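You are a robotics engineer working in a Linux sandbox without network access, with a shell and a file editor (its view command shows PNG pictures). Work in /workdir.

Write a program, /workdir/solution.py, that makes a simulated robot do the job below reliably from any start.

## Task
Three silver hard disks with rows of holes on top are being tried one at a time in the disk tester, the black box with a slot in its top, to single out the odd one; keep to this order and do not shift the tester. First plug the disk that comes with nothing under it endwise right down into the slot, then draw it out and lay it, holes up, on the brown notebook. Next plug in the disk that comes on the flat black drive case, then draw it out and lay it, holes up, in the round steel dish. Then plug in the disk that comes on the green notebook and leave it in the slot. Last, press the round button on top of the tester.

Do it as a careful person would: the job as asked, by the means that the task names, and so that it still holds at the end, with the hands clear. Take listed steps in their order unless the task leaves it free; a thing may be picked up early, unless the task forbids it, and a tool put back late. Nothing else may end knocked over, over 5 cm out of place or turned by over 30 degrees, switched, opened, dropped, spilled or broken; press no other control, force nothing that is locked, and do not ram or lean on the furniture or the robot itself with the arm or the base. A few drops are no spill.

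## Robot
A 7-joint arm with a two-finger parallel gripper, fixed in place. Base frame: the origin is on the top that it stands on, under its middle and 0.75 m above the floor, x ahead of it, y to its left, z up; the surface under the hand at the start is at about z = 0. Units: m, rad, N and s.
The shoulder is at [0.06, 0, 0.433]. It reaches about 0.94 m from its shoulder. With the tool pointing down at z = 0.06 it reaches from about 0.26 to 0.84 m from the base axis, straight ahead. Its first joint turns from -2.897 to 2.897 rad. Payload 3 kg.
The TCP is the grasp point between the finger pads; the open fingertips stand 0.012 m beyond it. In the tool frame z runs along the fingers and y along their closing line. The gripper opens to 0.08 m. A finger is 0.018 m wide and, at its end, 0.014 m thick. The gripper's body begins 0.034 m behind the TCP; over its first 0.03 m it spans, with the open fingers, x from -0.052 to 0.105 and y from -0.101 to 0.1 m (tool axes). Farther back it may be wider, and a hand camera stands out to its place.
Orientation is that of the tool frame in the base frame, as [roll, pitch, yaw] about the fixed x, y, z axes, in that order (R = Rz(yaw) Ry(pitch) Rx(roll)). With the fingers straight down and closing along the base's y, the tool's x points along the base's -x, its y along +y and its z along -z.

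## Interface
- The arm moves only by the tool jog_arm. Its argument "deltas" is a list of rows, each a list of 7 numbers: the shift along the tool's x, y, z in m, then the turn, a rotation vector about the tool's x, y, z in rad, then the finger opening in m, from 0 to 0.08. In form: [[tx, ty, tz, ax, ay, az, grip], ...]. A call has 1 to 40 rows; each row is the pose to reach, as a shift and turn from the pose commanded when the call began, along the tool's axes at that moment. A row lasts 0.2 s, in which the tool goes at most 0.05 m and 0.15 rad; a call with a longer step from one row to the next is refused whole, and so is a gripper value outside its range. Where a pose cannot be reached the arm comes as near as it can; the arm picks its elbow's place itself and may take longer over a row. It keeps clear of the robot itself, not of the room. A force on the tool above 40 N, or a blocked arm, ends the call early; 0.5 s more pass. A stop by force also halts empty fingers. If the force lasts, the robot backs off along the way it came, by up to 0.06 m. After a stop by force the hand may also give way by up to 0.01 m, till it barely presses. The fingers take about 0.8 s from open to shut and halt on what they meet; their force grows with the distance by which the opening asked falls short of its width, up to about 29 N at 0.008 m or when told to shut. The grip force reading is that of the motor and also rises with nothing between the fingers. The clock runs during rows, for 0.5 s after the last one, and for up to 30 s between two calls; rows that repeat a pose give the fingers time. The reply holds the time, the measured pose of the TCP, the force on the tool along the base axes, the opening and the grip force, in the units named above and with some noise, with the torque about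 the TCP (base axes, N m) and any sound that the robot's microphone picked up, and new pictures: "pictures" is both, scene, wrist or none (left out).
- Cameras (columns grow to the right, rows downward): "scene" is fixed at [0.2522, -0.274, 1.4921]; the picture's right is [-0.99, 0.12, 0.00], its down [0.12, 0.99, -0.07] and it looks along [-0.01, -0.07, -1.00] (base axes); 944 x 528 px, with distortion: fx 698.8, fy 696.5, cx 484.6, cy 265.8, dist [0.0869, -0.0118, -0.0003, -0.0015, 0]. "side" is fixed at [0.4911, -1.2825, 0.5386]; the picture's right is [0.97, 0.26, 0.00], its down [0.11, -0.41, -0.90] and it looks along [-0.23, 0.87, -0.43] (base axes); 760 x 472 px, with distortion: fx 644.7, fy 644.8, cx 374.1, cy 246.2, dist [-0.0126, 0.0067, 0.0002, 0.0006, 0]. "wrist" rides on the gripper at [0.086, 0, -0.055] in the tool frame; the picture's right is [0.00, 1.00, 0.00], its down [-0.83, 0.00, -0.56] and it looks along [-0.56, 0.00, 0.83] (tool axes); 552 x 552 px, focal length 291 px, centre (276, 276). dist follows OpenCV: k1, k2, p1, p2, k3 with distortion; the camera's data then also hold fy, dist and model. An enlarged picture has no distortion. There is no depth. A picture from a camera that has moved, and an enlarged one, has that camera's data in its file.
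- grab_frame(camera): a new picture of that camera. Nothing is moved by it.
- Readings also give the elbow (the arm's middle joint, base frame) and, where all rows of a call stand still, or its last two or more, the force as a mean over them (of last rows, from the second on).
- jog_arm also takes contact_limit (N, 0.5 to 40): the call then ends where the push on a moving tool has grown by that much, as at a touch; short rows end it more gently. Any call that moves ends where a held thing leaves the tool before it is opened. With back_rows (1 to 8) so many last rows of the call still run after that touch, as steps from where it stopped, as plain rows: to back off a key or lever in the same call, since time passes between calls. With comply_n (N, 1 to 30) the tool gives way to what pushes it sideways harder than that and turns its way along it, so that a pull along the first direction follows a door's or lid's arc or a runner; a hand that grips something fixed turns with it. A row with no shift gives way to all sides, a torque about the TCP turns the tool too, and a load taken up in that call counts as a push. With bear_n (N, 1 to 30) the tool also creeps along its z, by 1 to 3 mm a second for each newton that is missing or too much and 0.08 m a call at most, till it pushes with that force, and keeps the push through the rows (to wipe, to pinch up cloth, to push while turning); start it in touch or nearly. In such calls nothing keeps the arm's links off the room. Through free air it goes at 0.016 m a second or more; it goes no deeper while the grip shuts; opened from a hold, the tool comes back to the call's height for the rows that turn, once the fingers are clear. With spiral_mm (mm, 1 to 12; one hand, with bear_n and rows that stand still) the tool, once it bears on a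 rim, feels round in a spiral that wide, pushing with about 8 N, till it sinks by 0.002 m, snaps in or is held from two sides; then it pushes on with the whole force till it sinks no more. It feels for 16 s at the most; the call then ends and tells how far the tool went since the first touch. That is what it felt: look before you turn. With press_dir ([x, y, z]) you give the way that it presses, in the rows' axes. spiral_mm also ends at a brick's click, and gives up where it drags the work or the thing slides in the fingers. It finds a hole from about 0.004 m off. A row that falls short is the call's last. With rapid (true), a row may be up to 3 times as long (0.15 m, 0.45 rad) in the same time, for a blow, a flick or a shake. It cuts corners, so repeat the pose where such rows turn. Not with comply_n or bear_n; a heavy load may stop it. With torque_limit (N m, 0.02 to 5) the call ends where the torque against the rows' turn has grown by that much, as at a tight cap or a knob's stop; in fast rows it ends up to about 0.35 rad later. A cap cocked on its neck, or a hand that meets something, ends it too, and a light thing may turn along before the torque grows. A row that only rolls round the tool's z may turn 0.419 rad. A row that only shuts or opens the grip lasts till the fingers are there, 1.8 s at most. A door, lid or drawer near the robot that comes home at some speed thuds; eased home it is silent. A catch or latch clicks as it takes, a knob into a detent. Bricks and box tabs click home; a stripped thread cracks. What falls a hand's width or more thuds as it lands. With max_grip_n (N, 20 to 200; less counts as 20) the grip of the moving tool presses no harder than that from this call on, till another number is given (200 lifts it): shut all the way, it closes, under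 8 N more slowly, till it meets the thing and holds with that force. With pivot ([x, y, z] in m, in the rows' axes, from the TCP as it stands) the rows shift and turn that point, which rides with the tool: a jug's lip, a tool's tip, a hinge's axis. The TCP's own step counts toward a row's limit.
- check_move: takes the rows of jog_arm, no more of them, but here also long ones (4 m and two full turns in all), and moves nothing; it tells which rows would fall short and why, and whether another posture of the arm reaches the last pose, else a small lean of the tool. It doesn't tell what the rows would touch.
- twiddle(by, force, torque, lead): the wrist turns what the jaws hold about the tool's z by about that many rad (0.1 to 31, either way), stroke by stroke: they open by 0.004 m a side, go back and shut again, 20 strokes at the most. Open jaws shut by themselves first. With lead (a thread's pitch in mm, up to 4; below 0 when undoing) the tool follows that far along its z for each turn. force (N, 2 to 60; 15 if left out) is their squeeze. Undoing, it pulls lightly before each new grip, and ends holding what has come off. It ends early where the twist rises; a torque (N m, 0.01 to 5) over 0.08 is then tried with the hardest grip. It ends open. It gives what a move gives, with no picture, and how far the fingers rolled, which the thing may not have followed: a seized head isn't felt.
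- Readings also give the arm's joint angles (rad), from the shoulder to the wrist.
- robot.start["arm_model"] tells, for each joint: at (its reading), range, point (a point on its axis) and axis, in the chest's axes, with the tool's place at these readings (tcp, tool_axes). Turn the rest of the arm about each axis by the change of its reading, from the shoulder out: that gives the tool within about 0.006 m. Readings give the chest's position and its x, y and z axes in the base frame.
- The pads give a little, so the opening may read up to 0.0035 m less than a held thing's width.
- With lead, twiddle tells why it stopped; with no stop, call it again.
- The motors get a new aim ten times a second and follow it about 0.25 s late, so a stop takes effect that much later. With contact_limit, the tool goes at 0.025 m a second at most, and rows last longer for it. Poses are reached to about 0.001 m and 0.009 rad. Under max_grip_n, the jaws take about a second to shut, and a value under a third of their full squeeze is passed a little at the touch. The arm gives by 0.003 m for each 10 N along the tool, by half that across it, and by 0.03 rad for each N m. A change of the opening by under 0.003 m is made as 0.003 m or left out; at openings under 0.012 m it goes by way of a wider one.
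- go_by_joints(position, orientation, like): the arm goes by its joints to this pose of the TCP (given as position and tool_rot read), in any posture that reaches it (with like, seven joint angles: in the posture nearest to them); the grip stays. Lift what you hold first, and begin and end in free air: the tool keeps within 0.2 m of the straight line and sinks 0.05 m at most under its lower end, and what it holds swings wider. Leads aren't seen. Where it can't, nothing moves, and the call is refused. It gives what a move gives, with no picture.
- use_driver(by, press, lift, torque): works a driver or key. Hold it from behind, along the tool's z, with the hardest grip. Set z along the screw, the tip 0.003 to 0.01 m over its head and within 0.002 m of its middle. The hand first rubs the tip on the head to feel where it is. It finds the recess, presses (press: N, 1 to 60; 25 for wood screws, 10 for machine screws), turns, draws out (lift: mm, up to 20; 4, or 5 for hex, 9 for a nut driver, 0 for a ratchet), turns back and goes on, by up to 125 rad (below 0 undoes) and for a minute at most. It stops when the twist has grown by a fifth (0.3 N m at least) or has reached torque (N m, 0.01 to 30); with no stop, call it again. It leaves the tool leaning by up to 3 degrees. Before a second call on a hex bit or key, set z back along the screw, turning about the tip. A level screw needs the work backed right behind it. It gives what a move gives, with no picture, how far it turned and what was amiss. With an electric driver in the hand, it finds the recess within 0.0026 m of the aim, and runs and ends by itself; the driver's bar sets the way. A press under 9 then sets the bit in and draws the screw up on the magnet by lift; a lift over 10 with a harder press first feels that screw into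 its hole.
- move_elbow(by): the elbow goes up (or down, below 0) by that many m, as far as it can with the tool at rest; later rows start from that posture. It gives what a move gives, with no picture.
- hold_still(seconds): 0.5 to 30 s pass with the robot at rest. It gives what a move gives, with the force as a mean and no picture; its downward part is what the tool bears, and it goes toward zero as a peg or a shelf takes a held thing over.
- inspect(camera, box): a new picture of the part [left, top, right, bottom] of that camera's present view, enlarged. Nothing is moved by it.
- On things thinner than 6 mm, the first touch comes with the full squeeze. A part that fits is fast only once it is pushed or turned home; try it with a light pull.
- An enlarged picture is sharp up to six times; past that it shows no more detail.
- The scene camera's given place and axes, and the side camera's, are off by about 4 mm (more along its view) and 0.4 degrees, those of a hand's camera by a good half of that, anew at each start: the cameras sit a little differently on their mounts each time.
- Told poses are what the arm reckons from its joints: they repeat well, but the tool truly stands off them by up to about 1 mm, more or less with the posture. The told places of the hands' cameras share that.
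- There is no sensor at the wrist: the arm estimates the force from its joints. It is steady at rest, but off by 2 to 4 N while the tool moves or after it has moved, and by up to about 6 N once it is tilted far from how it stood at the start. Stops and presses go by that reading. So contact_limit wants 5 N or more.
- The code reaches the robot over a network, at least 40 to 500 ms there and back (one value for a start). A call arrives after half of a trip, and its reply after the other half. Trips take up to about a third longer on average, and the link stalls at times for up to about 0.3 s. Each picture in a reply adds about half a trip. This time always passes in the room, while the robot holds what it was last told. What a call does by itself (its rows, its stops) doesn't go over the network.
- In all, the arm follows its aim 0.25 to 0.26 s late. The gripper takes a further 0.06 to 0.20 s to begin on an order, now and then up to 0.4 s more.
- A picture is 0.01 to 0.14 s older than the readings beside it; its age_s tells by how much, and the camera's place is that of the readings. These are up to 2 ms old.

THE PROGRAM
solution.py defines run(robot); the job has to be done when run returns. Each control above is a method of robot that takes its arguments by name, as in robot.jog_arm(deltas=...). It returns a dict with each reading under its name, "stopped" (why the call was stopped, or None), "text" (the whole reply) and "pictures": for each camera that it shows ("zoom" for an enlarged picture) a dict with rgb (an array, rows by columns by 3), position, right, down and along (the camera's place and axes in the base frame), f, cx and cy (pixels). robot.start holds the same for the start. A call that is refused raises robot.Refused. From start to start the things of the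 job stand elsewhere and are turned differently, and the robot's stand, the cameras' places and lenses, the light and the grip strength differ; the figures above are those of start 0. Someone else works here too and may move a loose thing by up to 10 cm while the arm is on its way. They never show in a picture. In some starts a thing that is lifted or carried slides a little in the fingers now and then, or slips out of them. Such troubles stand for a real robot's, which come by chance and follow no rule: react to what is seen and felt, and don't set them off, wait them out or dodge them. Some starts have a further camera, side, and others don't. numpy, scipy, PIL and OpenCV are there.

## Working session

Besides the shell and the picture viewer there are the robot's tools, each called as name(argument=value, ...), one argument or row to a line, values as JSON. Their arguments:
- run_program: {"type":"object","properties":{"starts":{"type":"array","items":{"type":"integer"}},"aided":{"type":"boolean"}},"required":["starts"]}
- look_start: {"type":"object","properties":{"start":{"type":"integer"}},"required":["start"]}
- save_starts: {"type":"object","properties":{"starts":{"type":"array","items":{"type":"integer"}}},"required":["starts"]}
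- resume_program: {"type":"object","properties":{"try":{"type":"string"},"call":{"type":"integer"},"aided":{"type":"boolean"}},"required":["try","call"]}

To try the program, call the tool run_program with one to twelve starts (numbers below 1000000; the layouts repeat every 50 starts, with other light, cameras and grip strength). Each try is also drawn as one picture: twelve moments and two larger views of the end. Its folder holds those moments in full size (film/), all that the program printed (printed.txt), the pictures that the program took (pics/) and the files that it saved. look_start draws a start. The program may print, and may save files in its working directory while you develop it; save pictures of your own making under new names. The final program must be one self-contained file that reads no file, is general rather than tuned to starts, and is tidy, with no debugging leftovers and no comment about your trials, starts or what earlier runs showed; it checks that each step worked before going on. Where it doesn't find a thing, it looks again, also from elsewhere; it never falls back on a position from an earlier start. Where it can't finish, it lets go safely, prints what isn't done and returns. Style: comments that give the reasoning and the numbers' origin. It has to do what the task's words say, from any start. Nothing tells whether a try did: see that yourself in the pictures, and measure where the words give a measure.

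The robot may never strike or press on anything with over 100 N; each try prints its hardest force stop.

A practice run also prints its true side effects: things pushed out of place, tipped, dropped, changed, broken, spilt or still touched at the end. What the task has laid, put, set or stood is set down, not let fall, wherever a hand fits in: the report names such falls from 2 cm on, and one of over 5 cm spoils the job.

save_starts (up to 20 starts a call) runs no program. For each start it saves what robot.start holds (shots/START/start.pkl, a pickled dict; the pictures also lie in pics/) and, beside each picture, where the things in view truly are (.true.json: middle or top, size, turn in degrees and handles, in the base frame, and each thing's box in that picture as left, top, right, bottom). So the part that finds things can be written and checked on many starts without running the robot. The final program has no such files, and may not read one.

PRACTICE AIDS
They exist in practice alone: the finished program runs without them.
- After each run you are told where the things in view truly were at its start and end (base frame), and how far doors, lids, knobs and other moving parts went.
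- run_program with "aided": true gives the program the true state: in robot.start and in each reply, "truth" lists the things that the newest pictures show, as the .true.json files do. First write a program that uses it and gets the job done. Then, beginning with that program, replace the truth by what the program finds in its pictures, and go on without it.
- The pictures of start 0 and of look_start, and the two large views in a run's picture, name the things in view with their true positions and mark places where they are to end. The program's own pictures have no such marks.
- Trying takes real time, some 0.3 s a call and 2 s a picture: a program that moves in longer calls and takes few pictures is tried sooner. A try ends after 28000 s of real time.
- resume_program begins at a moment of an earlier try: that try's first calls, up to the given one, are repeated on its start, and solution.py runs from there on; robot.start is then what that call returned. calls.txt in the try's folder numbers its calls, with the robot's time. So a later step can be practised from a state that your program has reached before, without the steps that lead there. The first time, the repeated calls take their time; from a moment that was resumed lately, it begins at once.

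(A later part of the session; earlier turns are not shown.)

```bash
cd /workdir; wc -l dev/parts/*; cat dev/build.sh; cat dev/parts/00_doc.py dev/parts/10_geom.py dev/parts/20_arm.py
```

```text
    8 dev/parts/00_doc.py
  142 dev/parts/10_geom.py
  268 dev/parts/20_arm.py
   77 dev/parts/30_shapes.py
  253 dev/parts/40_view.py
  214 dev/parts/50_eyes.py
  765 dev/parts/60_job.py
 1727 total
#!/bin/bash
# build.sh [extra files...]
cd /workdir; cat dev/parts/[0-8]*.py "$@" > solution.py; python3 -m py_compile solution.py && wc -l solution.py
"""Try three hard disks in the disk tester, lay the first two aside, and press the tester's button.

Things are found by fitting their outlines to the edges in a picture: roughly in the fixed cameras,
then to about a millimetre in the hand camera, just before each is handled. A disk lies flat but is
plugged in on end, and the shelf over the tester allows no grip that does both, so on its way in and
out it is stood on the bench and taken anew. Every step is checked by eye or by touch. After a
failure the hand lets go, looks for what is missing, and the step starts over from what it sees.
"""
from contextlib import suppress
from itertools import product

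import cv2
import numpy as np
from scipy import fft, ndimage
from scipy.optimize import least_squares
from scipy.spatial.transform import Rotation

# ---------------------------------------------------------------- geometry
# A pose is a 4 x 4 matrix; units are m, rad and N unless a name says degrees.

X, Y, Z = np.eye(3)


def unit(v):
    return np.asarray(v, float) / np.linalg.norm(v)


def pose(R, p=(0, 0, 0)):
    T = np.eye(4)
    T[:3, :3], T[:3, 3] = R, p
    return T


def shift(v):
    return pose(np.eye(3), v)


def turn(rotvec):
    return pose(Rotation.from_rotvec(rotvec).as_matrix())


def level(x, y, z, yaw):
    return shift([x, y, z]) @ turn(yaw * Z)


def axes(x, z, p=(0, 0, 0)):
    """The pose at p whose z axis is z and whose x axis is as near to x as can be."""
    z = unit(z)
    x = unit(x - z * np.dot(x, z))
    return pose(np.column_stack([x, np.cross(z, x), z]), p)


def inv(T):
    return pose(T[:3, :3].T, -T[:3, :3].T @ T[:3, 3])


def apply(T, points):
    return np.asarray(points) @ T[:3, :3].T + T[:3, 3]


def rotvec(T):
    return Rotation.from_matrix(T[:3, :3]).as_rotvec()


def motion(six):
    """A shift and then a turn, from six numbers."""
    return shift(six[:3]) @ turn(six[3:])


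def twist(T):
    return np.concatenate([T[:3, 3], rotvec(T)])


def yaw_of(T):
    return np.arctan2(T[1, 0], T[0, 0])


def apart(A, B):
    """Distance and angle between two poses."""
    return np.linalg.norm(A[:3, 3] - B[:3, 3]), np.linalg.norm(rotvec(inv(A) @ B))


def change(A, B):
    """About how far the rim of a thing moves between two poses."""
    distance, angle = apart(A, B)
    return distance + 0.05 * angle


def beside(A, B):
    """Distance between two poses as seen from above."""
    return np.linalg.norm(A[:2, 3] - B[:2, 3])


def lean(A, B):
    """Angle between two poses, leaving out any turn about the vertical."""
    return np.arccos(np.clip(A[2, :3] @ B[2, :3], -1, 1))


def levelled(T, rest):
    """The pose T, turned the shortest way until it leans just as the pose rest does."""
    up = T[:3, :3] @ rest[2, :3]
    axis = np.cross(up, Z)
    return pose(turn(axis / np.sinc(lean(T, rest) / np.pi))[:3, :3] @ T[:3, :3], T[:3, 3])


def raised(T, height):
    return shift(height * Z) @ T


def at_height(T, height):
    return raised(T, height - T[2, 3])


def box_points(low, high, step=0.025):
    """Points along the twelve edges of a box."""
    ticks = [np.linspace(a, b, int(np.ceil((b - a) / step)) + 1) for a, b in zip(low, high)]
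    points = np.array(np.meshgrid(*ticks)).reshape(3, -1).T
    return points[((points == low) | (points == high)).sum(1) >= 2]


def box_gap(points, T, low, high):
    """Signed distance of points from a box that is given in the frame T."""
    local = (points - T[:3, 3]) @ T[:3, :3]
    out = np.maximum(np.array(low) - local, local - np.array(high))
    return np.linalg.norm(np.maximum(out, 0), axis=-1) + np.minimum(out.max(-1), 0)


def gaps(points, boxes):
    """The least distance from a set of points, or from each of a stack of sets, to any of the boxes."""
    return np.min([box_gap(points, *box).min(-1) for box in boxes], axis=0)


ANYWHERE = np.eye(4), [-2, -2, -2], [2, 2, 2]


class Trouble(Exception):
    """A step did not work; the caller looks again and retries, or gives up."""


class Refusal(Trouble):
    """The robot would not carry out a call; nothing has moved."""


class Dropped(Trouble):
    """The disk has left the fingers."""


FAILURES = Trouble, ValueError, cv2.error  # a fit to a degenerate picture raises the last two


# ---------------------------------------------------------------- the arm
# The hand's outline in tool axes: body, the small box on its back, and the camera.
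# The outer limits are those of the data sheet, the rest is read off pictures of the hand.
HAND = np.vstack([box_points([-0.02, -0.102, -0.1], [0.02, 0.102, -0.034]),
                  box_points([-0.052, -0.018, -0.082], [-0.03, 0.018, -0.042]),
                  box_points([0.075, -0.015, -0.082], [0.105, 0.015, -0.046])])
FINGERS = np.vstack([box_points([-0.009, y, -0.034], [0.009, y + 0.016, 0.012], 0.01) for y in (0.04, -0.056)])
WRIST = box_points([-0.045, -0.045, -0.33], [0.045, 0.045, -0.12], 0.05)  # roughly, for sifting poses
OPEN, SHUT = 0.08, 0.0
TOUCH = 6  # N; the force reading cannot tell less


class Planner:
    """Postures and joint paths that keep the whole arm off a list of boxes (pose, low, high)."""

    def __init__(self, start):
        model = start["arm_model"]
        chest = pose(np.array(start["chest axes"]).T, start["chest position"])
        self.at = np.array(model["at"])
        self.low, self.high = np.array(model["range"]).T
        self.points = apply(chest, model["point"])
        self.axes = np.array([unit(chest[:3, :3] @ a) for a in model["axis"]])
        self.tool = chest @ axes(np.array(model["tool_axes"][0]), model["tool_axes"][2], model["tcp"])
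        self.random = np.random.default_rng(0)
        self.known = []  # postures found lately; as first guesses they keep plans and moves alike
        self.refused = []  # postures that the robot would not go to

    def forward(self, Q):
        """Tool positions, tool axes, joint points and joint axes for rows of joint angles."""
        Q = np.atleast_2d(Q)
        R, t = np.tile(np.eye(3), (len(Q), 1, 1)), np.zeros((len(Q), 3))
        points, spins = np.empty((2, len(Q), 7, 3))
        for j, (point, axis) in enumerate(zip(self.points, self.axes)):
            points[:, j], spins[:, j] = R @ point + t, R @ axis
            K, angle = np.cross(np.eye(3), axis), (Q[:, j] - self.at[j])[:, None, None]
            R = R @ (np.eye(3) + np.sin(angle) * K + (1 - np.cos(angle)) * (K @ K))
            t = points[:, j] - R @ point
        return R @ self.tool[:3, 3] + t, R @ self.tool[:3, :3], points, spins

    def tool_at(self, q):
        p, R, _, _ = self.forward(q)
        return pose(R[0], p[0])

    def jacobian(self, Q):
        """Tool poses and transposed Jacobians; a radian counts as 0.3 m, the hand's length."""
        p, R, points, spins = self.forward(Q)
        return p, R, np.concatenate([np.cross(spins, p[:, None] - points), 0.3 * spins], 2)

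    def inverse(self, T, Q):
        """Damped least squares from each row of Q. Gives the joint angles and which of them reach T."""
        Q = np.array(np.atleast_2d(Q), float)
        for _ in range(40):
            p, R, J = self.jacobian(Q)
            twist = Rotation.from_matrix(T[:3, :3] @ R.transpose(0, 2, 1)).as_rotvec()
            miss = np.hstack([T[:3, 3] - p, 0.3 * twist])
            size = np.linalg.norm(miss, axis=1)
            if size.max() < 1e-4:
                break
            damped = J.transpose(0, 2, 1) @ J + (1e-4 + 0.02 * size)[:, None, None] * np.eye(6)
            step = (J @ np.linalg.solve(damped, miss[..., None]))[..., 0]
            step /= np.maximum(1, np.abs(step).max(1, keepdims=True) / 0.4)
            Q = np.clip(Q + step, self.low + 0.03, self.high - 0.03)
        return Q, size < 5e-4

    def clearance(self, Q, boxes, carried=None, sway=0.0):
        """For each posture the least gap from the links (as balls) and the hand to the bench and boxes.
        sway is added to the size of the links that move when the elbow does."""
        p, R, points, spins = self.forward(Q)
        elbow, wrist, z = points[:, 3], points[:, 4], R[:, :, 2]
        hinge, forearm, flex = spins[:, 3], spins[:, 4], spins[:, 5]
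        balls = [(elbow + 0.045 * hinge, 0.07), (elbow - 0.045 * hinge, 0.07),
                 (wrist - 0.3 * forearm, 0.065), (wrist - 0.23 * forearm, 0.062),
                 (wrist - 0.16 * forearm + 0.045 * flex, 0.05), (wrist - 0.085 * forearm + 0.08 * flex, 0.042),
                 (wrist + 0.07 * flex, 0.064)]
        balls = [(centre, radius + sway) for centre, radius in balls]
        balls += [(wrist, 0.058)] + [(p - 0.125 * z + aside * R[:, :, 1], 0.034) for aside in (-0.064, 0.064)]
        balls += [(p - back * z, 0.05) for back in (0.125, 0.165, 0.205, 0.25)]
        outline = HAND if carried is None else np.vstack([HAND, carried])
        centres = np.concatenate([np.stack([c for c, _ in balls], 1), p[:, None] + outline @ R.transpose(0, 2, 1)], 1)
        radii = np.concatenate([[r for _, r in balls], np.zeros(len(outline))])
        gap = (centres[..., 2] - radii).min(1)
        for box in boxes:
            gap = np.minimum(gap, (box_gap(centres, *box) - radii).min(1))
        return gap

    def rate(self, poses, boxes, now, Q):
        """From the guesses Q, postures that let the tool glide through the poses, with their costs and gaps."""
        path = []
        for T in poses:
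            Q, good = self.inverse(T, Q)
            good &= (np.abs(Q[:, 2]) < 1.5) & (Q[:, 1] > -1.0)  # elbow up
            if path:
                good &= np.abs(Q - path[-1]).max(1) < 1.0
            if not good.any():
                return Q[:1], np.array([np.inf]), np.array([-np.inf])
            path = [rows[good] for rows in path + [Q]]
            Q = path[-1]
        path = np.array(path)
        flat = path.reshape(-1, 7)
        # On straight moves the arm picks its elbow's place itself, which may shift the forearm by 3 cm.
        gap = self.clearance(flat, boxes, sway=0.03).reshape(len(poses), -1).min(0)
        margin = np.minimum(path - self.low, self.high - path).min((0, 2))
        agility = np.linalg.svd(self.jacobian(flat)[2], compute_uv=False)[:, -1].reshape(len(poses), -1).min(0)
        # Room comes first, then distance from joint limits and singular postures, then a short way there.
        cost = (100 * np.maximum(0, 0.03 - gap) + 300 * np.maximum(0, 0.015 - gap)
                + 10 * np.maximum(0, 0.35 - margin) + 40 * np.maximum(0, 0.07 - agility)
                + 0.7 * np.abs(path[0, :, 2]) + 0.3 * np.linalg.norm(path[0] - now, axis=1))
        for q in self.refused:
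            cost += 3 * np.maximum(0, 1 - np.abs(path[0] - q).max(1) / 0.6)
        return path[0], cost, gap

    def posture(self, poses, boxes, now, rounds):
        """The best posture from which the tool can glide through the poses: (cost, gap, joint angles).
        The first round guesses at random; further rounds also search near the best so far."""
        kept, near = np.vstack([now, *self.known]), np.empty((0, 7))
        for _ in range(rounds):
            Q = self.random.uniform(self.low, self.high, (60, 7))
            Q[:, 1:4] = self.random.uniform([0, -1.2, 1], [1.4, 1.2, 2.7], (60, 3))
            Q[:, 0] = np.arctan2(poses[0][1, 3], poses[0][0, 3] - self.points[0, 0]) - Q[:, 2]
            Q, cost, gap = self.rate(poses, boxes, now, np.vstack([kept, near, Q]))
            order = np.argsort(cost)
            kept = Q[order[:10]]
            near = kept[self.random.integers(len(kept), size=40)] + self.random.normal(0, 0.15, (40, 7))
        self.known = [q for q in self.known[-30:] if np.abs(q - kept[0]).max() > 0.15] + [kept[0]]
        return cost[order[0]], gap[order[0]], kept[0]

    def route(self, start, goal, boxes, carried, fence):
        """Corners of a clear path in joint space: straight if that is clear, else by one or two ways round.
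        The tool keeps inside the box fence if it can, and else strays from it as little as it can."""
        ends = np.array([start, goal])
        need = min(0.02, self.clearance(ends, boxes, carried).min() - 0.003)

        def stray(Q):
            return box_gap(self.forward(Q)[0], *fence).clip(0)

        def clear(a, b, limit):
            Q = np.linspace(a, b, 2 + int(np.abs(b - a).max() / 0.05))
            return stray(Q).max() <= limit and self.clearance(Q, boxes, carried).min() >= need

        for limit in stray(ends).max() + np.array([0.005, 0.04, 0.1, np.inf]):
            if clear(start, goal, limit):
                return [goal]
            for spread in (0.15, 0.3, 0.5, 0.8):
                vias = start + self.random.uniform(0.2, 0.8, (600, 1)) * (goal - start) + self.random.normal(0, spread, (600, 7))
                vias = np.clip(vias, self.low + 0.1, self.high - 0.1)
                vias = vias[stray(vias) <= limit][:150]
                vias = vias[self.clearance(vias, boxes, carried) > 0.025]
                vias = vias[np.argsort(np.linalg.norm(vias - start, axis=1) + np.linalg.norm(vias - goal, axis=1))][:30]
                first = [k for k, via in enumerate(vias) if clear(start, via, limit)]
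                last = [k for k, via in enumerate(vias) if clear(via, goal, limit)]
                for way in [[k] for k in first if k in last] + [[i, k] for i in first[:4] for k in last[:4]]:
                    if clear(vias[way[0]], vias[way[-1]], limit):
                        return [*vias[way], goal]
        raise Trouble("no clear way for the arm")


class Arm:
    """The robot's controls in terms of tool poses in the base frame."""

    def __init__(self, robot):
        self.robot = robot
        self.planner = Planner(robot.start)
        self.grip, self.holding, self.clicked = OPEN, False, False
        self.note(robot.start)

    def note(self, reply):
        self.tool = pose(Rotation.from_euler("xyz", reply["tool_rot"]).as_matrix(), reply["position"])
        self.joints = np.array(reply["joint angles"])
        self.push = reply["force"][2]
        self.opening = reply["opening"]

    def call(self, control, **arguments):
        """Use a control and take in its readings."""
        try:
            reply = getattr(self.robot, control)(**arguments)
        except self.robot.Refused as refusal:
            raise Refusal(f"{control} was refused: {refusal}")
        if "position" not in reply:  # a picture comes without readings
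            return reply
        self.note(reply)
        self.clicked |= any(line.startswith("heard") and "click" in line for line in reply["text"].splitlines())
        if self.holding and (self.opening < 0.06 or "left the tool" in (reply["stopped"] or "")):
            self.holding = False
            raise Dropped("the disk slipped out of the fingers")
        return reply

    def glide(self, T, step=0.03, limit=None, **extra):
        """Go straight to T by rows of at most step; tell whether a touch of limit newtons stopped it."""
        way = twist(inv(self.tool) @ T)
        count = int(np.ceil(max(np.linalg.norm(way[:3]) / step, np.linalg.norm(way[3:]) / 0.1, 1)))
        rows = [(way * k / count).tolist() + [self.grip] for k in range(1, min(count, 39) + 1)]
        if limit is not None:
            extra["contact_limit"] = limit
        if self.call("jog_arm", deltas=rows + rows[-1:], **extra)["stopped"]:
            return True
        return self.glide(T, step, **extra) if count > 39 else False

    def move(self, T, step=0.03, within=0.002):
        """Go straight to T through free air, and take out the millimetre by which a move may miss."""
        for _ in range(3):
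            distance, angle = apart(self.tool, T)
            if distance < within and angle < 10 * within:
                return
            if self.glide(T, step):
                raise Trouble("the arm was stopped on its way")
        if apart(self.tool, T)[0] > 0.003:
            raise Trouble("the arm did not get where it was sent")

    def lift(self, height, step=0.02, limit=None):
        """Shift the arm's aim straight up, or down if negative; tell whether a touch stopped it."""
        return self.glide(raised(self.tool, height), step, limit)

    def lower(self, T, limit, step=0.002, slack=0.0):
        """Feel the way down to T; tell whether something bore the hand before it got there.
        The force reading wanders by some newtons on the move, so a stop higher than slack is tried again."""
        for _ in range(2):
            if not self.glide(T, step, limit):
                return False
            if self.tool[2, 3] < T[2, 3] + slack:
                break
        return True

    def feel_down(self, T, margin, step):
        """Feel the way down to a thing that is expected at T, give or take margin: first to just above
        it, where the aim is made exact, then by short steps. Tell whether something bore the hand."""
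        if self.lower(raised(T, margin), TOUCH + 3, 0.005):
            return True
        self.move(raised(T, margin), within=0.001)
        return self.lower(raised(T, -0.008), TOUCH, step, 0.011)

    def bear(self, force, free):
        """From a touch, push down until force is reached or something clicks, then ease off. free is
        the force reading in free air. The arm is a spring of about 7 N for each of these 3 mm steps."""
        self.clicked = False
        for _ in range(7):
            self.lift(-0.003)
            if self.push - free > force or self.clicked:
                break
        for _ in range(7):
            if self.push - free < 7:
                break
            self.lift(0.003)

    def wipe(self, way, force):
        """From a touch, go along way while pressing down with force."""
        self.glide(shift(way) @ self.tool, 0.005, bear_n=force, press_dir=(-self.tool[2, :3]).tolist())

    def fingers(self, opening):
        self.grip, self.holding = opening, False
        self.call("jog_arm", deltas=[[0.0] * 6 + [opening]] * 3)

    def swing(self, corners, T):
        """Go by the joints through the postures corners, the last of which puts the tool at T."""
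        for corner in corners:
            # Short legs keep the arm on the path that was checked.
            legs = 1 + int(np.abs(corner - self.joints).max() / 0.8)
            for q in np.linspace(self.joints, corner, legs + 1)[1:]:
                aim = T if np.allclose(q, corners[-1]) else self.planner.tool_at(q)
                angles = Rotation.from_matrix(aim[:3, :3]).as_euler("xyz")
                try:
                    reply = self.call("go_by_joints", position=aim[:3, 3].tolist(), orientation=angles.tolist(), like=q.tolist())
                except Refusal:
                    self.planner.refused.append(corners[-1])
                    raise
                if reply["stopped"]:
                    raise Trouble("the arm was stopped on its way")
```

```bash
cd /workdir; sed -n 1,400p dev/parts/60_job.py
```

```text
# ---------------------------------------------------------------- grips and the workplace
# A grip is the tool's pose in the disk's frame. The fingers always close on the disk's long sides.

def grip(degrees, along, height=None, spare=0.001):
    """The tool leans by degrees from straight onto the holes toward the connector. Without a height,
    the fingertips end spare above whatever the disk lies on."""
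    sin, cos = np.sin(np.radians(degrees)), np.cos(np.radians(degrees))
    height = 0.012 * cos + 0.009 * sin + spare - THICK if height is None else height
    return axes(cos * Y + sin * Z, sin * Y - cos * Z, [0, along, height])


def fingertips(point, ahead, degrees, roll=0):
    """The tool pose that puts the lowest edge of the shut fingertips on a point. They point down,
    by degrees ahead and by roll degrees aside."""
    sin, cos = np.sin(np.radians(degrees)), np.cos(np.radians(degrees))
    T = axes(ahead, sin * ahead - cos * Z, point) @ turn(np.radians(roll) * X)
    return T @ shift([*np.sign(T[2, :2].round(3)) * [0.009, 0.012], -0.012])


# At 37 degrees the hand clears the bench both with the disk lying and with it standing, and the
# camera faces the holes. In the slot that grip would put the hand behind the tester, under the shelf,
# so the disk is stood on its end and taken anew from its back, with the tool 28 degrees off the vertical.
FLAT_GRIP, END_GRIP = grip(37, -0.026), grip(118, -0.029, -0.008)
BACK_GRIP = shift(-THICK * Z) @ HOLES_DOWN @ FLAT_GRIP
# For a disk that has fallen beside something, or out of reach of the usual grips.
ODD_GRIPS = [face @ end @ grip(degrees, along, spare=0.002) for face in (np.eye(4), shift(-THICK * Z) @ HOLES_DOWN)
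             for end in (np.eye(4), turn(np.pi * Z)) for degrees in (37, 10) for along in (-0.026, 0.0, 0.03)]
# The slot is keyed: the holes face away from the button. The lip at the connector adds 0.4 mm on their side.
SEATED = shift([0, -0.0004, SLOT_FLOOR]) @ UPRIGHT


def overhead(place):
    """Tool poses with the camera 0.26 m above a place, from where it shows half a metre of the bench."""
    return [level(*place[:2], 0.16, yaw) @ FLAT_GRIP for yaw in YAWS]


def aslant(place, yaws):
    """Tool poses from which the camera looks down on a place at 45 degrees, heading as the y axis of a
    frame with one of the yaws. A disk that stands or leans shows its face only so."""
    return [level(*place[:2], 0.05, yaw) @ turn(np.pi / 4 * X) @ turn(roll * Z) @ raised(FLAT_GRIP, 0.15)
            for yaw in yaws for roll in (0, np.pi)]


# What the arm has to keep off, measured in pictures of the workplace: boxes in the base frame ...
STAND = [(np.eye(4), [-0.25, -0.135, 0], [0.16, 0.215, 0.1]), (np.eye(4), [-0.1, -0.085, 0], [0.135, 0.085, 0.5])]
LOW_THINGS = np.eye(4), [-2, -2, -1], [2, 2, 0.035]  # the layer in which small things lie about
# ... and boxes in the bench's frame, which is the tester's as it first stands.
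SHELF = [-1.5, 0.018, 0.29], [0.33, 0.5, 0.345]
FURNITURE = [SHELF,
             ([-1.5, 0.1, 0.3], [0.33, 0.5, 0.62]),  # things on the shelf
             ([-0.6, 0.0, 0], [-0.255, 0.3, 0.29]),  # loudspeaker
             ([0.295, 0.065, 0], [0.33, 0.4, 0.3]),  # the shelf's side
             ([0.35, -0.16, 0], [0.9, 0.4, 0.4]),  # cabinet
             ([-0.23, -0.135, 0], [-0.17, 0.11, 0.044]),  # power strip
             ([-0.22, -0.035, 0.03], [-0.17, 0.1, 0.095]),  # its switch and the mains adapter
             ([-0.17, -0.025, 0.03], [-0.13, 0.01, 0.085]),  # the cord, where it hangs in the air
             ([-0.13, 0.02, 0], [-0.06, 0.07, 0.02]),  # ... and where it lies
             ([0.045, -0.34, 0], [0.255, -0.28, 0.019])]  # battery
# A disk is carried low and well inside the bench's edges (in front, and at x = 0.335), in case it should fall.
FRONT_EDGE = -0.63
CARRYING_SPACE = [-0.28, FRONT_EDGE + 0.1, 0], [0.25, 0.05, 0.19]
# The part of the bench that the job takes place on. Farther left lies scrap, with a disk of the same make in it.
WORK_AREA = [-0.55, FRONT_EDGE - 0.05, -0.05], [0.42, 0.3, 0.2]
OVER_SLOT = 0.045  # this far above its seat a disk clears the tester by 10 mm, and the camera the shelf by 23 mm
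OVER_PLACE = 0.045  # ... and the dish's rim by 25 mm
YAWS = np.radians(np.arange(0, 360, 30))


# ---------------------------------------------------------------- the job

class Job:
    def __init__(self, robot):
        self.arm = Arm(robot)
        self.planner, self.eyes = self.arm.planner, Eyes(self.arm)
        self.fixed_cameras = [camera for camera in ("scene", "side") if camera in robot.start["pictures"]]
        self.tester, self.notebook, self.dish = Tester("the tester"), Notebook("the brown notebook"), Dish("the dish")
        self.disks = [Disk(f"the {which} disk") for which in ("first", "second", "third")]
        self.things = [self.tester, self.notebook, self.dish, *self.disks]
        self.bench = None
        self.backdrop = None  # the fixed camera's picture of the bench before anything was touched
        self.held, self.in_hand = None, None  # the disk in the fingers, and its pose in the tool's frame
        self.supports = []  # boxes round what the disks came on, and round whatever was felt on the bench
        self.blocked = []  # grips that the fingers could not get down to
        # Drawn in to 0.33 m from the base axis, the hand is clear of the shelf in any direction.
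        self.drawn_in = pose(self.arm.tool[:3, :3], [*0.33 * unit(self.arm.tool[:2, 3]), 0.36])

    # ------------------------------------------------------------ getting about

    def room(self):
        return STAND + ([] if self.bench is None else [(self.bench, *box) for box in FURNITURE])

    def loose(self, *but):
        """Boxes round the things of the job, and round what the disks came on."""
        return self.supports + [box for thing in self.things for box in thing.boxes()
                                if thing is not self.held and thing not in but]

    def load(self):
        """The fingers and what they hold, as points in the tool's frame."""
        return FINGERS if self.held is None else np.vstack([FINGERS, apply(self.in_hand, box_points(*DISK_BOX))])

    def plan(self, poses, *but, now=None, rounds=1):
        """Cost and posture for gliding through the poses; the cost is infinite where there is no room."""
        now = self.arm.joints if now is None else now
        cost, gap, joints = self.planner.posture(poses, self.room() + self.loose(*but), now, rounds)
        return (cost, joints) if gap > 0.005 else (np.inf, None)

    def over_slot(self, T):
        return self.tester.pose is not None and beside(T, self.tester.pose) < 0.06 and T[2, 3] < 0.2

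    def in_slot(self, disk):
        """Whether a disk's connector end is inside the tester's body, which it can only be in the slot."""
        end = apply(disk.pose, [0, HALF_LENGTH, -THICK / 2])
        return box_gap(end, self.tester.pose, *TESTER_BOX) < -0.007 and lean(disk.pose, UPRIGHT) < 0.4

    def in_front(self, T, distance=0.08):
        return shift(-distance * self.tester.pose[:3, 1]) @ T

    def rise(self):
        """Go straight up until fingers and load are clear of everything, or as far as the shelf allows."""
        heights, joints, rows = np.arange(0, 0.15, 0.005), self.arm.joints, []
        for height in heights:
            rows.append(joints := self.planner.inverse(raised(self.arm.tool, height), joints)[0][0])
        below = self.planner.clearance(np.array(rows), self.loose() + [LOW_THINGS], self.load())
        above = self.planner.clearance(np.array(rows), [] if self.bench is None else [(self.bench, *SHELF)]) - 0.012
        height = heights[np.minimum(np.minimum(below, np.minimum.accumulate(above)), 0.03).argmax()]
        if self.held and self.over_slot(self.arm.tool):
            # A disk comes out of its connector at about 5 N; much more would move the tester.
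            if height and self.arm.lift(height, 0.005, 15):
                raise Trouble("the disk sticks in the slot")
        elif height:
            self.arm.move(raised(self.arm.tool, height), 0.02)

    def withdraw(self):
        self.rise()
        if self.over_slot(self.arm.tool):
            if self.held:
                # The tester slides too easily for a disk that is still in it to be felt, so this is seen to.
                self.look()
                if gaps(apply(self.held.pose, box_points(*DISK_BOX)), self.tester.boxes()) < 0.003:
                    raise Trouble(f"{self.held.name} has slid too far to clear the tester")
            self.arm.move(self.in_front(self.arm.tool))

    def travel(self, poses, *but):
        """Take the tool to the first of the poses, in a posture from which it can glide through the rest.
        There is little room over the tester, so the hand goes in and out from the front, in a straight line."""
        self.withdraw()
        way = [self.in_front(poses[0])] + poses if self.over_slot(poses[0]) else poses
        boxes = self.room() + self.loose() + [LOW_THINGS]
        fence = (self.bench, *CARRYING_SPACE) if self.held else ANYWHERE
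        for _ in range(3):
            _, joints = self.plan(way, *but, rounds=5)
            if joints is not None:
                with suppress(Refusal):  # the next plan takes another posture
                    self.arm.swing(self.planner.route(self.arm.joints, joints, boxes, self.load(), fence), way[0])
                    return self.arm.move(poses[0])
        raise Trouble("there is no room for the arm")

    def visit(self, options):
        """Go to the handiest of these poses; tell whether the arm got there."""
        costs = [self.plan([T])[0] for T in options]
        with suppress(Trouble):
            if np.isfinite(min(costs)):
                self.travel([options[np.argmin(costs)]])
                return True
        return False

    # ------------------------------------------------------------ looking

    def swing_aside(self, degrees):
        """Draw the hand in and turn it to this heading in the bench's frame, or from where it began."""
        swing = np.radians(degrees)
        if self.bench is not None:
            swing += yaw_of(self.bench) - np.arctan2(self.drawn_in[1, 3], self.drawn_in[0, 3])
        return self.visit([turn((swing + more) * Z) @ self.drawn_in for more in (0, -0.1, 0.1)])

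    def novelties(self, thing):
        """Places near a lost thing's last one where something lies that was not there at first. From far
        above, a disk that stands on edge is too thin to be known, but the change still shows."""
        if self.backdrop is None or not self.swing_aside(90):
            return []
        view = self.eyes.view("scene")
        for T in [under for under, _, _ in self.supports] + self.twins(thing):
            view.hide(T, ([-0.05, -0.075, -0.015], [0.05, 0.065, 0.01]))
        return view.changes(self.backdrop, np.append(thing.pose[:2, 3], 0.04), 0.35, 2)

    def vantages(self, thing):
        """Name cameras to look through, one after the other, and move the arm so that each shows more."""
        def from_hand(stations):
            return ("wrist" for options in stations if self.visit(options))

        def round_about(place):
            return from_hand([overhead(place)] + [aslant(place, yaws) for yaws in YAWS.reshape(4, 3)])

        if thing.pose is not None:
            yield from round_about(thing.pose[:3, 3])
            for place in self.novelties(thing):
                yield from round_about(place)
        yield "scene"
        # Swung to either side of the work, the arm frees the view of the fixed cameras.
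        for degrees in (0, 50, -50) if self.bench is None else (90, -25):
            if self.swing_aside(degrees):
                yield from self.fixed_cameras + ["wrist"]
        if self.bench is not None:  # these places cover the bench within reach
            places = apply(self.bench, [[0.05, -0.45, 0], [0.13, -0.16, 0], [-0.14, -0.25, 0], [-0.1, -0.15, 0]])
            yield from from_hand([overhead(place) for place in places])
            yield from from_hand([aslant(place, yaws) for place in places[:3] for yaws in YAWS.reshape(3, 4)])

    def look_round(self, thing, count=1):
        """Search the bench for count things that look like this one; yields each picture's full set."""
        for camera in self.vantages(thing):
            view = self.eyes.view(camera)
            if camera == "wrist":
                middle, half = view.ahead(), 0.3
            elif thing.pose is not None:
                middle, half = thing.pose[:3, 3], 0.35
            else:
                middle, half = (self.drawn_in[:3, 3], 0.7) if self.bench is None else (apply(self.bench, -0.25 * Y), 0.45)
            found = self.eyes.search(thing, view, camera, middle, half, self.twins(thing), count)
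            if len(found) == count:
                yield found
        raise Trouble(f"{thing.name} is nowhere to be seen")

    def twins(self, thing):
        return [other.pose for other in self.things
                if type(other) is type(thing) and other is not thing and other.pose is not None]

    def find(self, thing):
        _, T, _ = next(self.look_round(thing))[0]
        thing.pose, thing.lost = thing.settled(T), False

    def floor(self, T):
        """The height under which a disk at T is hidden."""
        return TESTER_TOP + 0.001 if self.tester.pose is not None and beside(T, self.tester.pose) < 0.03 else -1.0

    def look(self):
        """A picture from the hand. A held disk may have slid along its length, or swung about the line
        between the fingers, so its place in the hand is measured anew each time. Slid by one row of
        holes, it still scores nearly 0.7 at its old place, so only 0.8 ends the search."""
        view = self.eyes.view()
        if self.held:
            found, spread = [], np.array([0.001, 0.003, 0.003, 0.1, 0.01, 0.01])
            for wider, swing, slide in [(1, 0, 0)] + [(2, a, b) for a in (0, 0.45, -0.45) for b in (0, 0.012, 0.024)]:
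                in_hand = turn(swing * Y) @ self.in_hand @ shift(slide * Y)
                guess = self.arm.tool @ in_hand
                found.append(view.track(DISK, guess, wider * spread, self.floor(guess), inv(in_hand)[:3, 3]))
                if found[-1][0] > 0.8:
                    break
            score, T = max(found, key=lambda match: match[0])
            if score < 0.68:
                self.arm.call("hold_still", seconds=1.0)  # if it has just fallen, the fingers now close
                raise Trouble(f"{self.held.name} is not seen in the fingers")
            self.held.pose, self.in_hand = T, inv(self.arm.tool) @ T
            view.hide(T, DISK_BOX)
        return view

    def sight(self, thing, view):
        """Measure a thing in a picture from the hand, also if someone has moved it by the 10 cm that
        they may. Tells how far it was from where it was thought to be."""
        found, is_disk = [], isinstance(thing, Disk)
        seated = is_disk and thing.lost and self.over_slot(thing.pose)  # it may have dropped into the slot
        guess = self.tester.pose @ SEATED if seated else thing.pose
        score, T = thing.match(view, guess, floor=self.floor(guess) if is_disk else -1.0)
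        expected = (seated or not thing.lost) and apart(T, guess)[0] < 0.015
        if thing.convincing(score, T, view, expected):
            found.append((score, T))
        if not thing.convincing(score - 0.12, T, view, expected):  # a weak match may be a partial one
            places = self.eyes.search(thing, view, "wrist", thing.pose[:3, 3], 0.14, self.twins(thing))
            found += [place[:2] for place in places]
        thing.lost = not found
        if thing.lost:
            raise Trouble(f"{thing.name} is not where it was")
        _, T = max(found, key=lambda place: place[0])
        before, thing.pose = thing.pose, thing.settled(T)
        return change(before, thing.pose)

    def relocate(self, thing):
        """Look for a lost thing from where the hand is, then from elsewhere."""
        if self.over_slot(thing.pose):
            self.visit(aslant(self.tester.pose[:3, 3], yaw_of(self.tester.pose) + np.array([-0.2, 0, 0.2])))
        try:
            self.sight(thing, self.look())
        except Trouble:
            self.find(thing)

    def sort_disks(self):
        """Find the three disks, and tell them apart by what they lie on: the greenest surround is the
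        notebook's, and the drive case holds its disk 16 mm higher than the bare bench does."""
        sample = Disk("a row of three disks")
        sample.rests, sample.spread, sample.least = [raised(HOLES_UP, 0.008)], (0.005, 0.005, 0.012, 0.01, 0.01, 0.08), 0.8
        rim = edge_rect(shift(-THICK * Z), 0.044, 0.062)[:, :3]
        for found in self.look_round(sample, 3):
            greenness = [view.colour(apply(T, rim)) @ [-0.5, 1, -0.5] for _, T, view in found]
            _, third, _ = found.pop(np.argmax(greenness))
            first, second = sorted((T for _, T, _ in found), key=lambda T: T[2, 3])
            if second[2, 3] - first[2, 3] > 0.007:
                break
        for disk, T, height in zip(self.disks, (first, second, third), (0.0, 0.016, 0.007)):
            under = level(*T[:2, 3], height, yaw_of(T))
            disk.pose, disk.lost = under @ HOLES_UP, False
            self.supports.append((under, [-0.046, -0.071, -height], [0.046, 0.061, 0]))

    def survey(self):
        if self.bench is None:
            self.find(self.tester)
            self.bench, self.eyes.area = self.tester.pose, (self.tester.pose, *WORK_AREA)
        if self.disks[0].pose is None:
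            self.sort_disks()
        for thing in (self.notebook, self.dish):
            if thing.lost:
                self.find(thing)
        if self.swing_aside(90):
            self.backdrop = self.eyes.view("scene")

    def calibrate(self):
        """The hand camera's told place is off by some millimetres, and the open fingers have only 4 mm
        to spare at each side of a disk. So look at the first disk from several sides."""
        disk, sightings = self.disks[0], []
        sides = [(0, 0), (45, 0), (45, 35), (-45, 35), (-45, 0)] + [(yaw, tip) for tip in (20, 0) for yaw in (90, -90, 180, 135, -135)]
        for yaw, tip in np.radians(sides):
            if len(sightings) < 5 and self.visit([disk.pose @ turn(yaw * Z) @ turn(-tip * X) @ raised(FLAT_GRIP, 0.08)]):
                view = self.look()
                if self.sight(disk, view) > 0.015:
                    sightings = []
                sightings.append((view, view.fit(DISK, disk.pose, disk.spread)[1]))
        if len(sightings) < 3:
            raise Trouble("too few views of the first disk")
        self.eyes.calibrate(sightings)

    def view_tester(self):
        """A picture of the tester from the front, with the hand well clear of it."""
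        self.travel([self.in_front(raised(self.tester.pose @ SEATED @ END_GRIP, OVER_SLOT + 0.01), 0.1)])
        return self.look()

    def register(self):
        """All that a fixed camera showed is off together, by up to 2 cm, which is as much as the hand
        has to spare under the shelf. A close look at the tester takes that error out."""
        self.sight(self.tester, self.view_tester())
        if beside(self.tester.pose, self.bench) < 0.03:  # else someone has moved it
            correction, self.bench = self.tester.pose @ inv(self.bench), self.tester.pose
            correction[2, 3] = 0
            self.supports = [(correction @ T, low, high) for T, low, high in self.supports]
            for thing in (self.notebook, self.dish, *self.disks[1:]):
                thing.pose = correction @ thing.pose

    # ------------------------------------------------------------ taking and setting down

    def clear_of(self, points, boxes):
        """Whether points can come down to their place without meeting a box. The last 3 mm are left
        out, since a box that they are to rest on may be that much off."""
        column = points + np.arange(0.003, 0.035, 0.005)[:, None, None] * Z
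        return gaps(column, boxes).min() > 0.0005

    def above(self, goal, distance):
        """The pose from which the open fingers come down on goal, square to their closing line."""
        return shift(distance * unit(Z - goal[2, 1] * goal[:3, 1])) @ goal

    def approach(self, goal):
        """Tool poses from which a disk is looked at and then taken at goal."""
        headroom = (self.tester.pose @ SEATED @ END_GRIP)[2, 3] + OVER_SLOT - goal[2, 3]
        return [self.above(goal, np.clip(headroom, 0.03, 0.07) if self.over_slot(goal) else 0.07), goal]

    def around(self, disk):
        """Boxes round everything but a disk and what it lies in."""
        return [box for box in self.room() + self.loose(disk) if box_gap(disk.pose[:3, 3], *box) > 0]

    def choose_grip(self, disk, wanted):
        """The wanted grip if there is room for it, else one from which the disk can be stood up, else
        any, else None."""
        if self.in_slot(disk):
            return END_GRIP
        usual, best = [wanted, FLAT_GRIP, END_GRIP, BACK_GRIP], (7, None)
        for rank, option in enumerate(usual + ODD_GRIPS):
            goal = disk.pose @ option
            fingers = apply(goal, FINGERS)
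            if (goal[2, 2] < -0.4 and fingers[:, 2].min() > -0.002 and self.clear_of(fingers, self.around(disk))
                    and not any(option is other for other in self.blocked)):
                cost = self.plan(self.approach(goal), disk, rounds=2)[0]
                if rank < len(usual) and cost < 7:
                    return option
                best = min(best, (cost, option), key=lambda pair: pair[0])
        return best[1]

    def stroke(self, points, ways):
        """For the first of the ways that the shut fingertips have room for from one of the points:
        the tool's poses above that point, at it and at the end of the way. None if there is no room."""
        leans = [(degrees, roll) for roll in (0, 18, -18) for degrees in (0, 15, 30, 45)]
        tips = [(fingertips(point, turn(yaw * Z)[:3, 0], *lean), k / 4 + lean[0] / 60 + abs(lean[1]) / 30)
                for k, point in enumerate(points) for yaw in yaw_of(self.bench) + YAWS for lean in leans]
        boxes = self.room() + self.loose()
        hands = np.array([apply(T, np.vstack([HAND, WRIST])) for T, _ in tips])
        at_start = np.minimum(gaps(hands, boxes), gaps(hands + 0.03 * Z, boxes)).clip(None, hands[..., 2].min(1))
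        fits = np.flatnonzero(at_start > 0.005)
        for way in ways if len(fits) else ():
            room = np.min([at_start[fits]] + [gaps(hands[fits] + share * way, boxes) for share in (0.33, 0.67, 1)], axis=0)
            ranked = sorted((tips[k][1] - 100 * min(gap, 0.02), k) for k, gap in zip(fits, room) if gap > 0.005)
            for batch in (ranked[:12], ranked[12::max(len(ranked) // 24, 1)]):
                paths = [[raised(tips[k][0], 0.03), tips[k][0], shift(way) @ tips[k][0]] for _, k in batch]
                costs = [self.plan(path)[0] + rank for path, (rank, _) in zip(paths, batch)]
                if np.isfinite(min(costs, default=np.inf)):
                    return paths[np.argmin(costs)]
```

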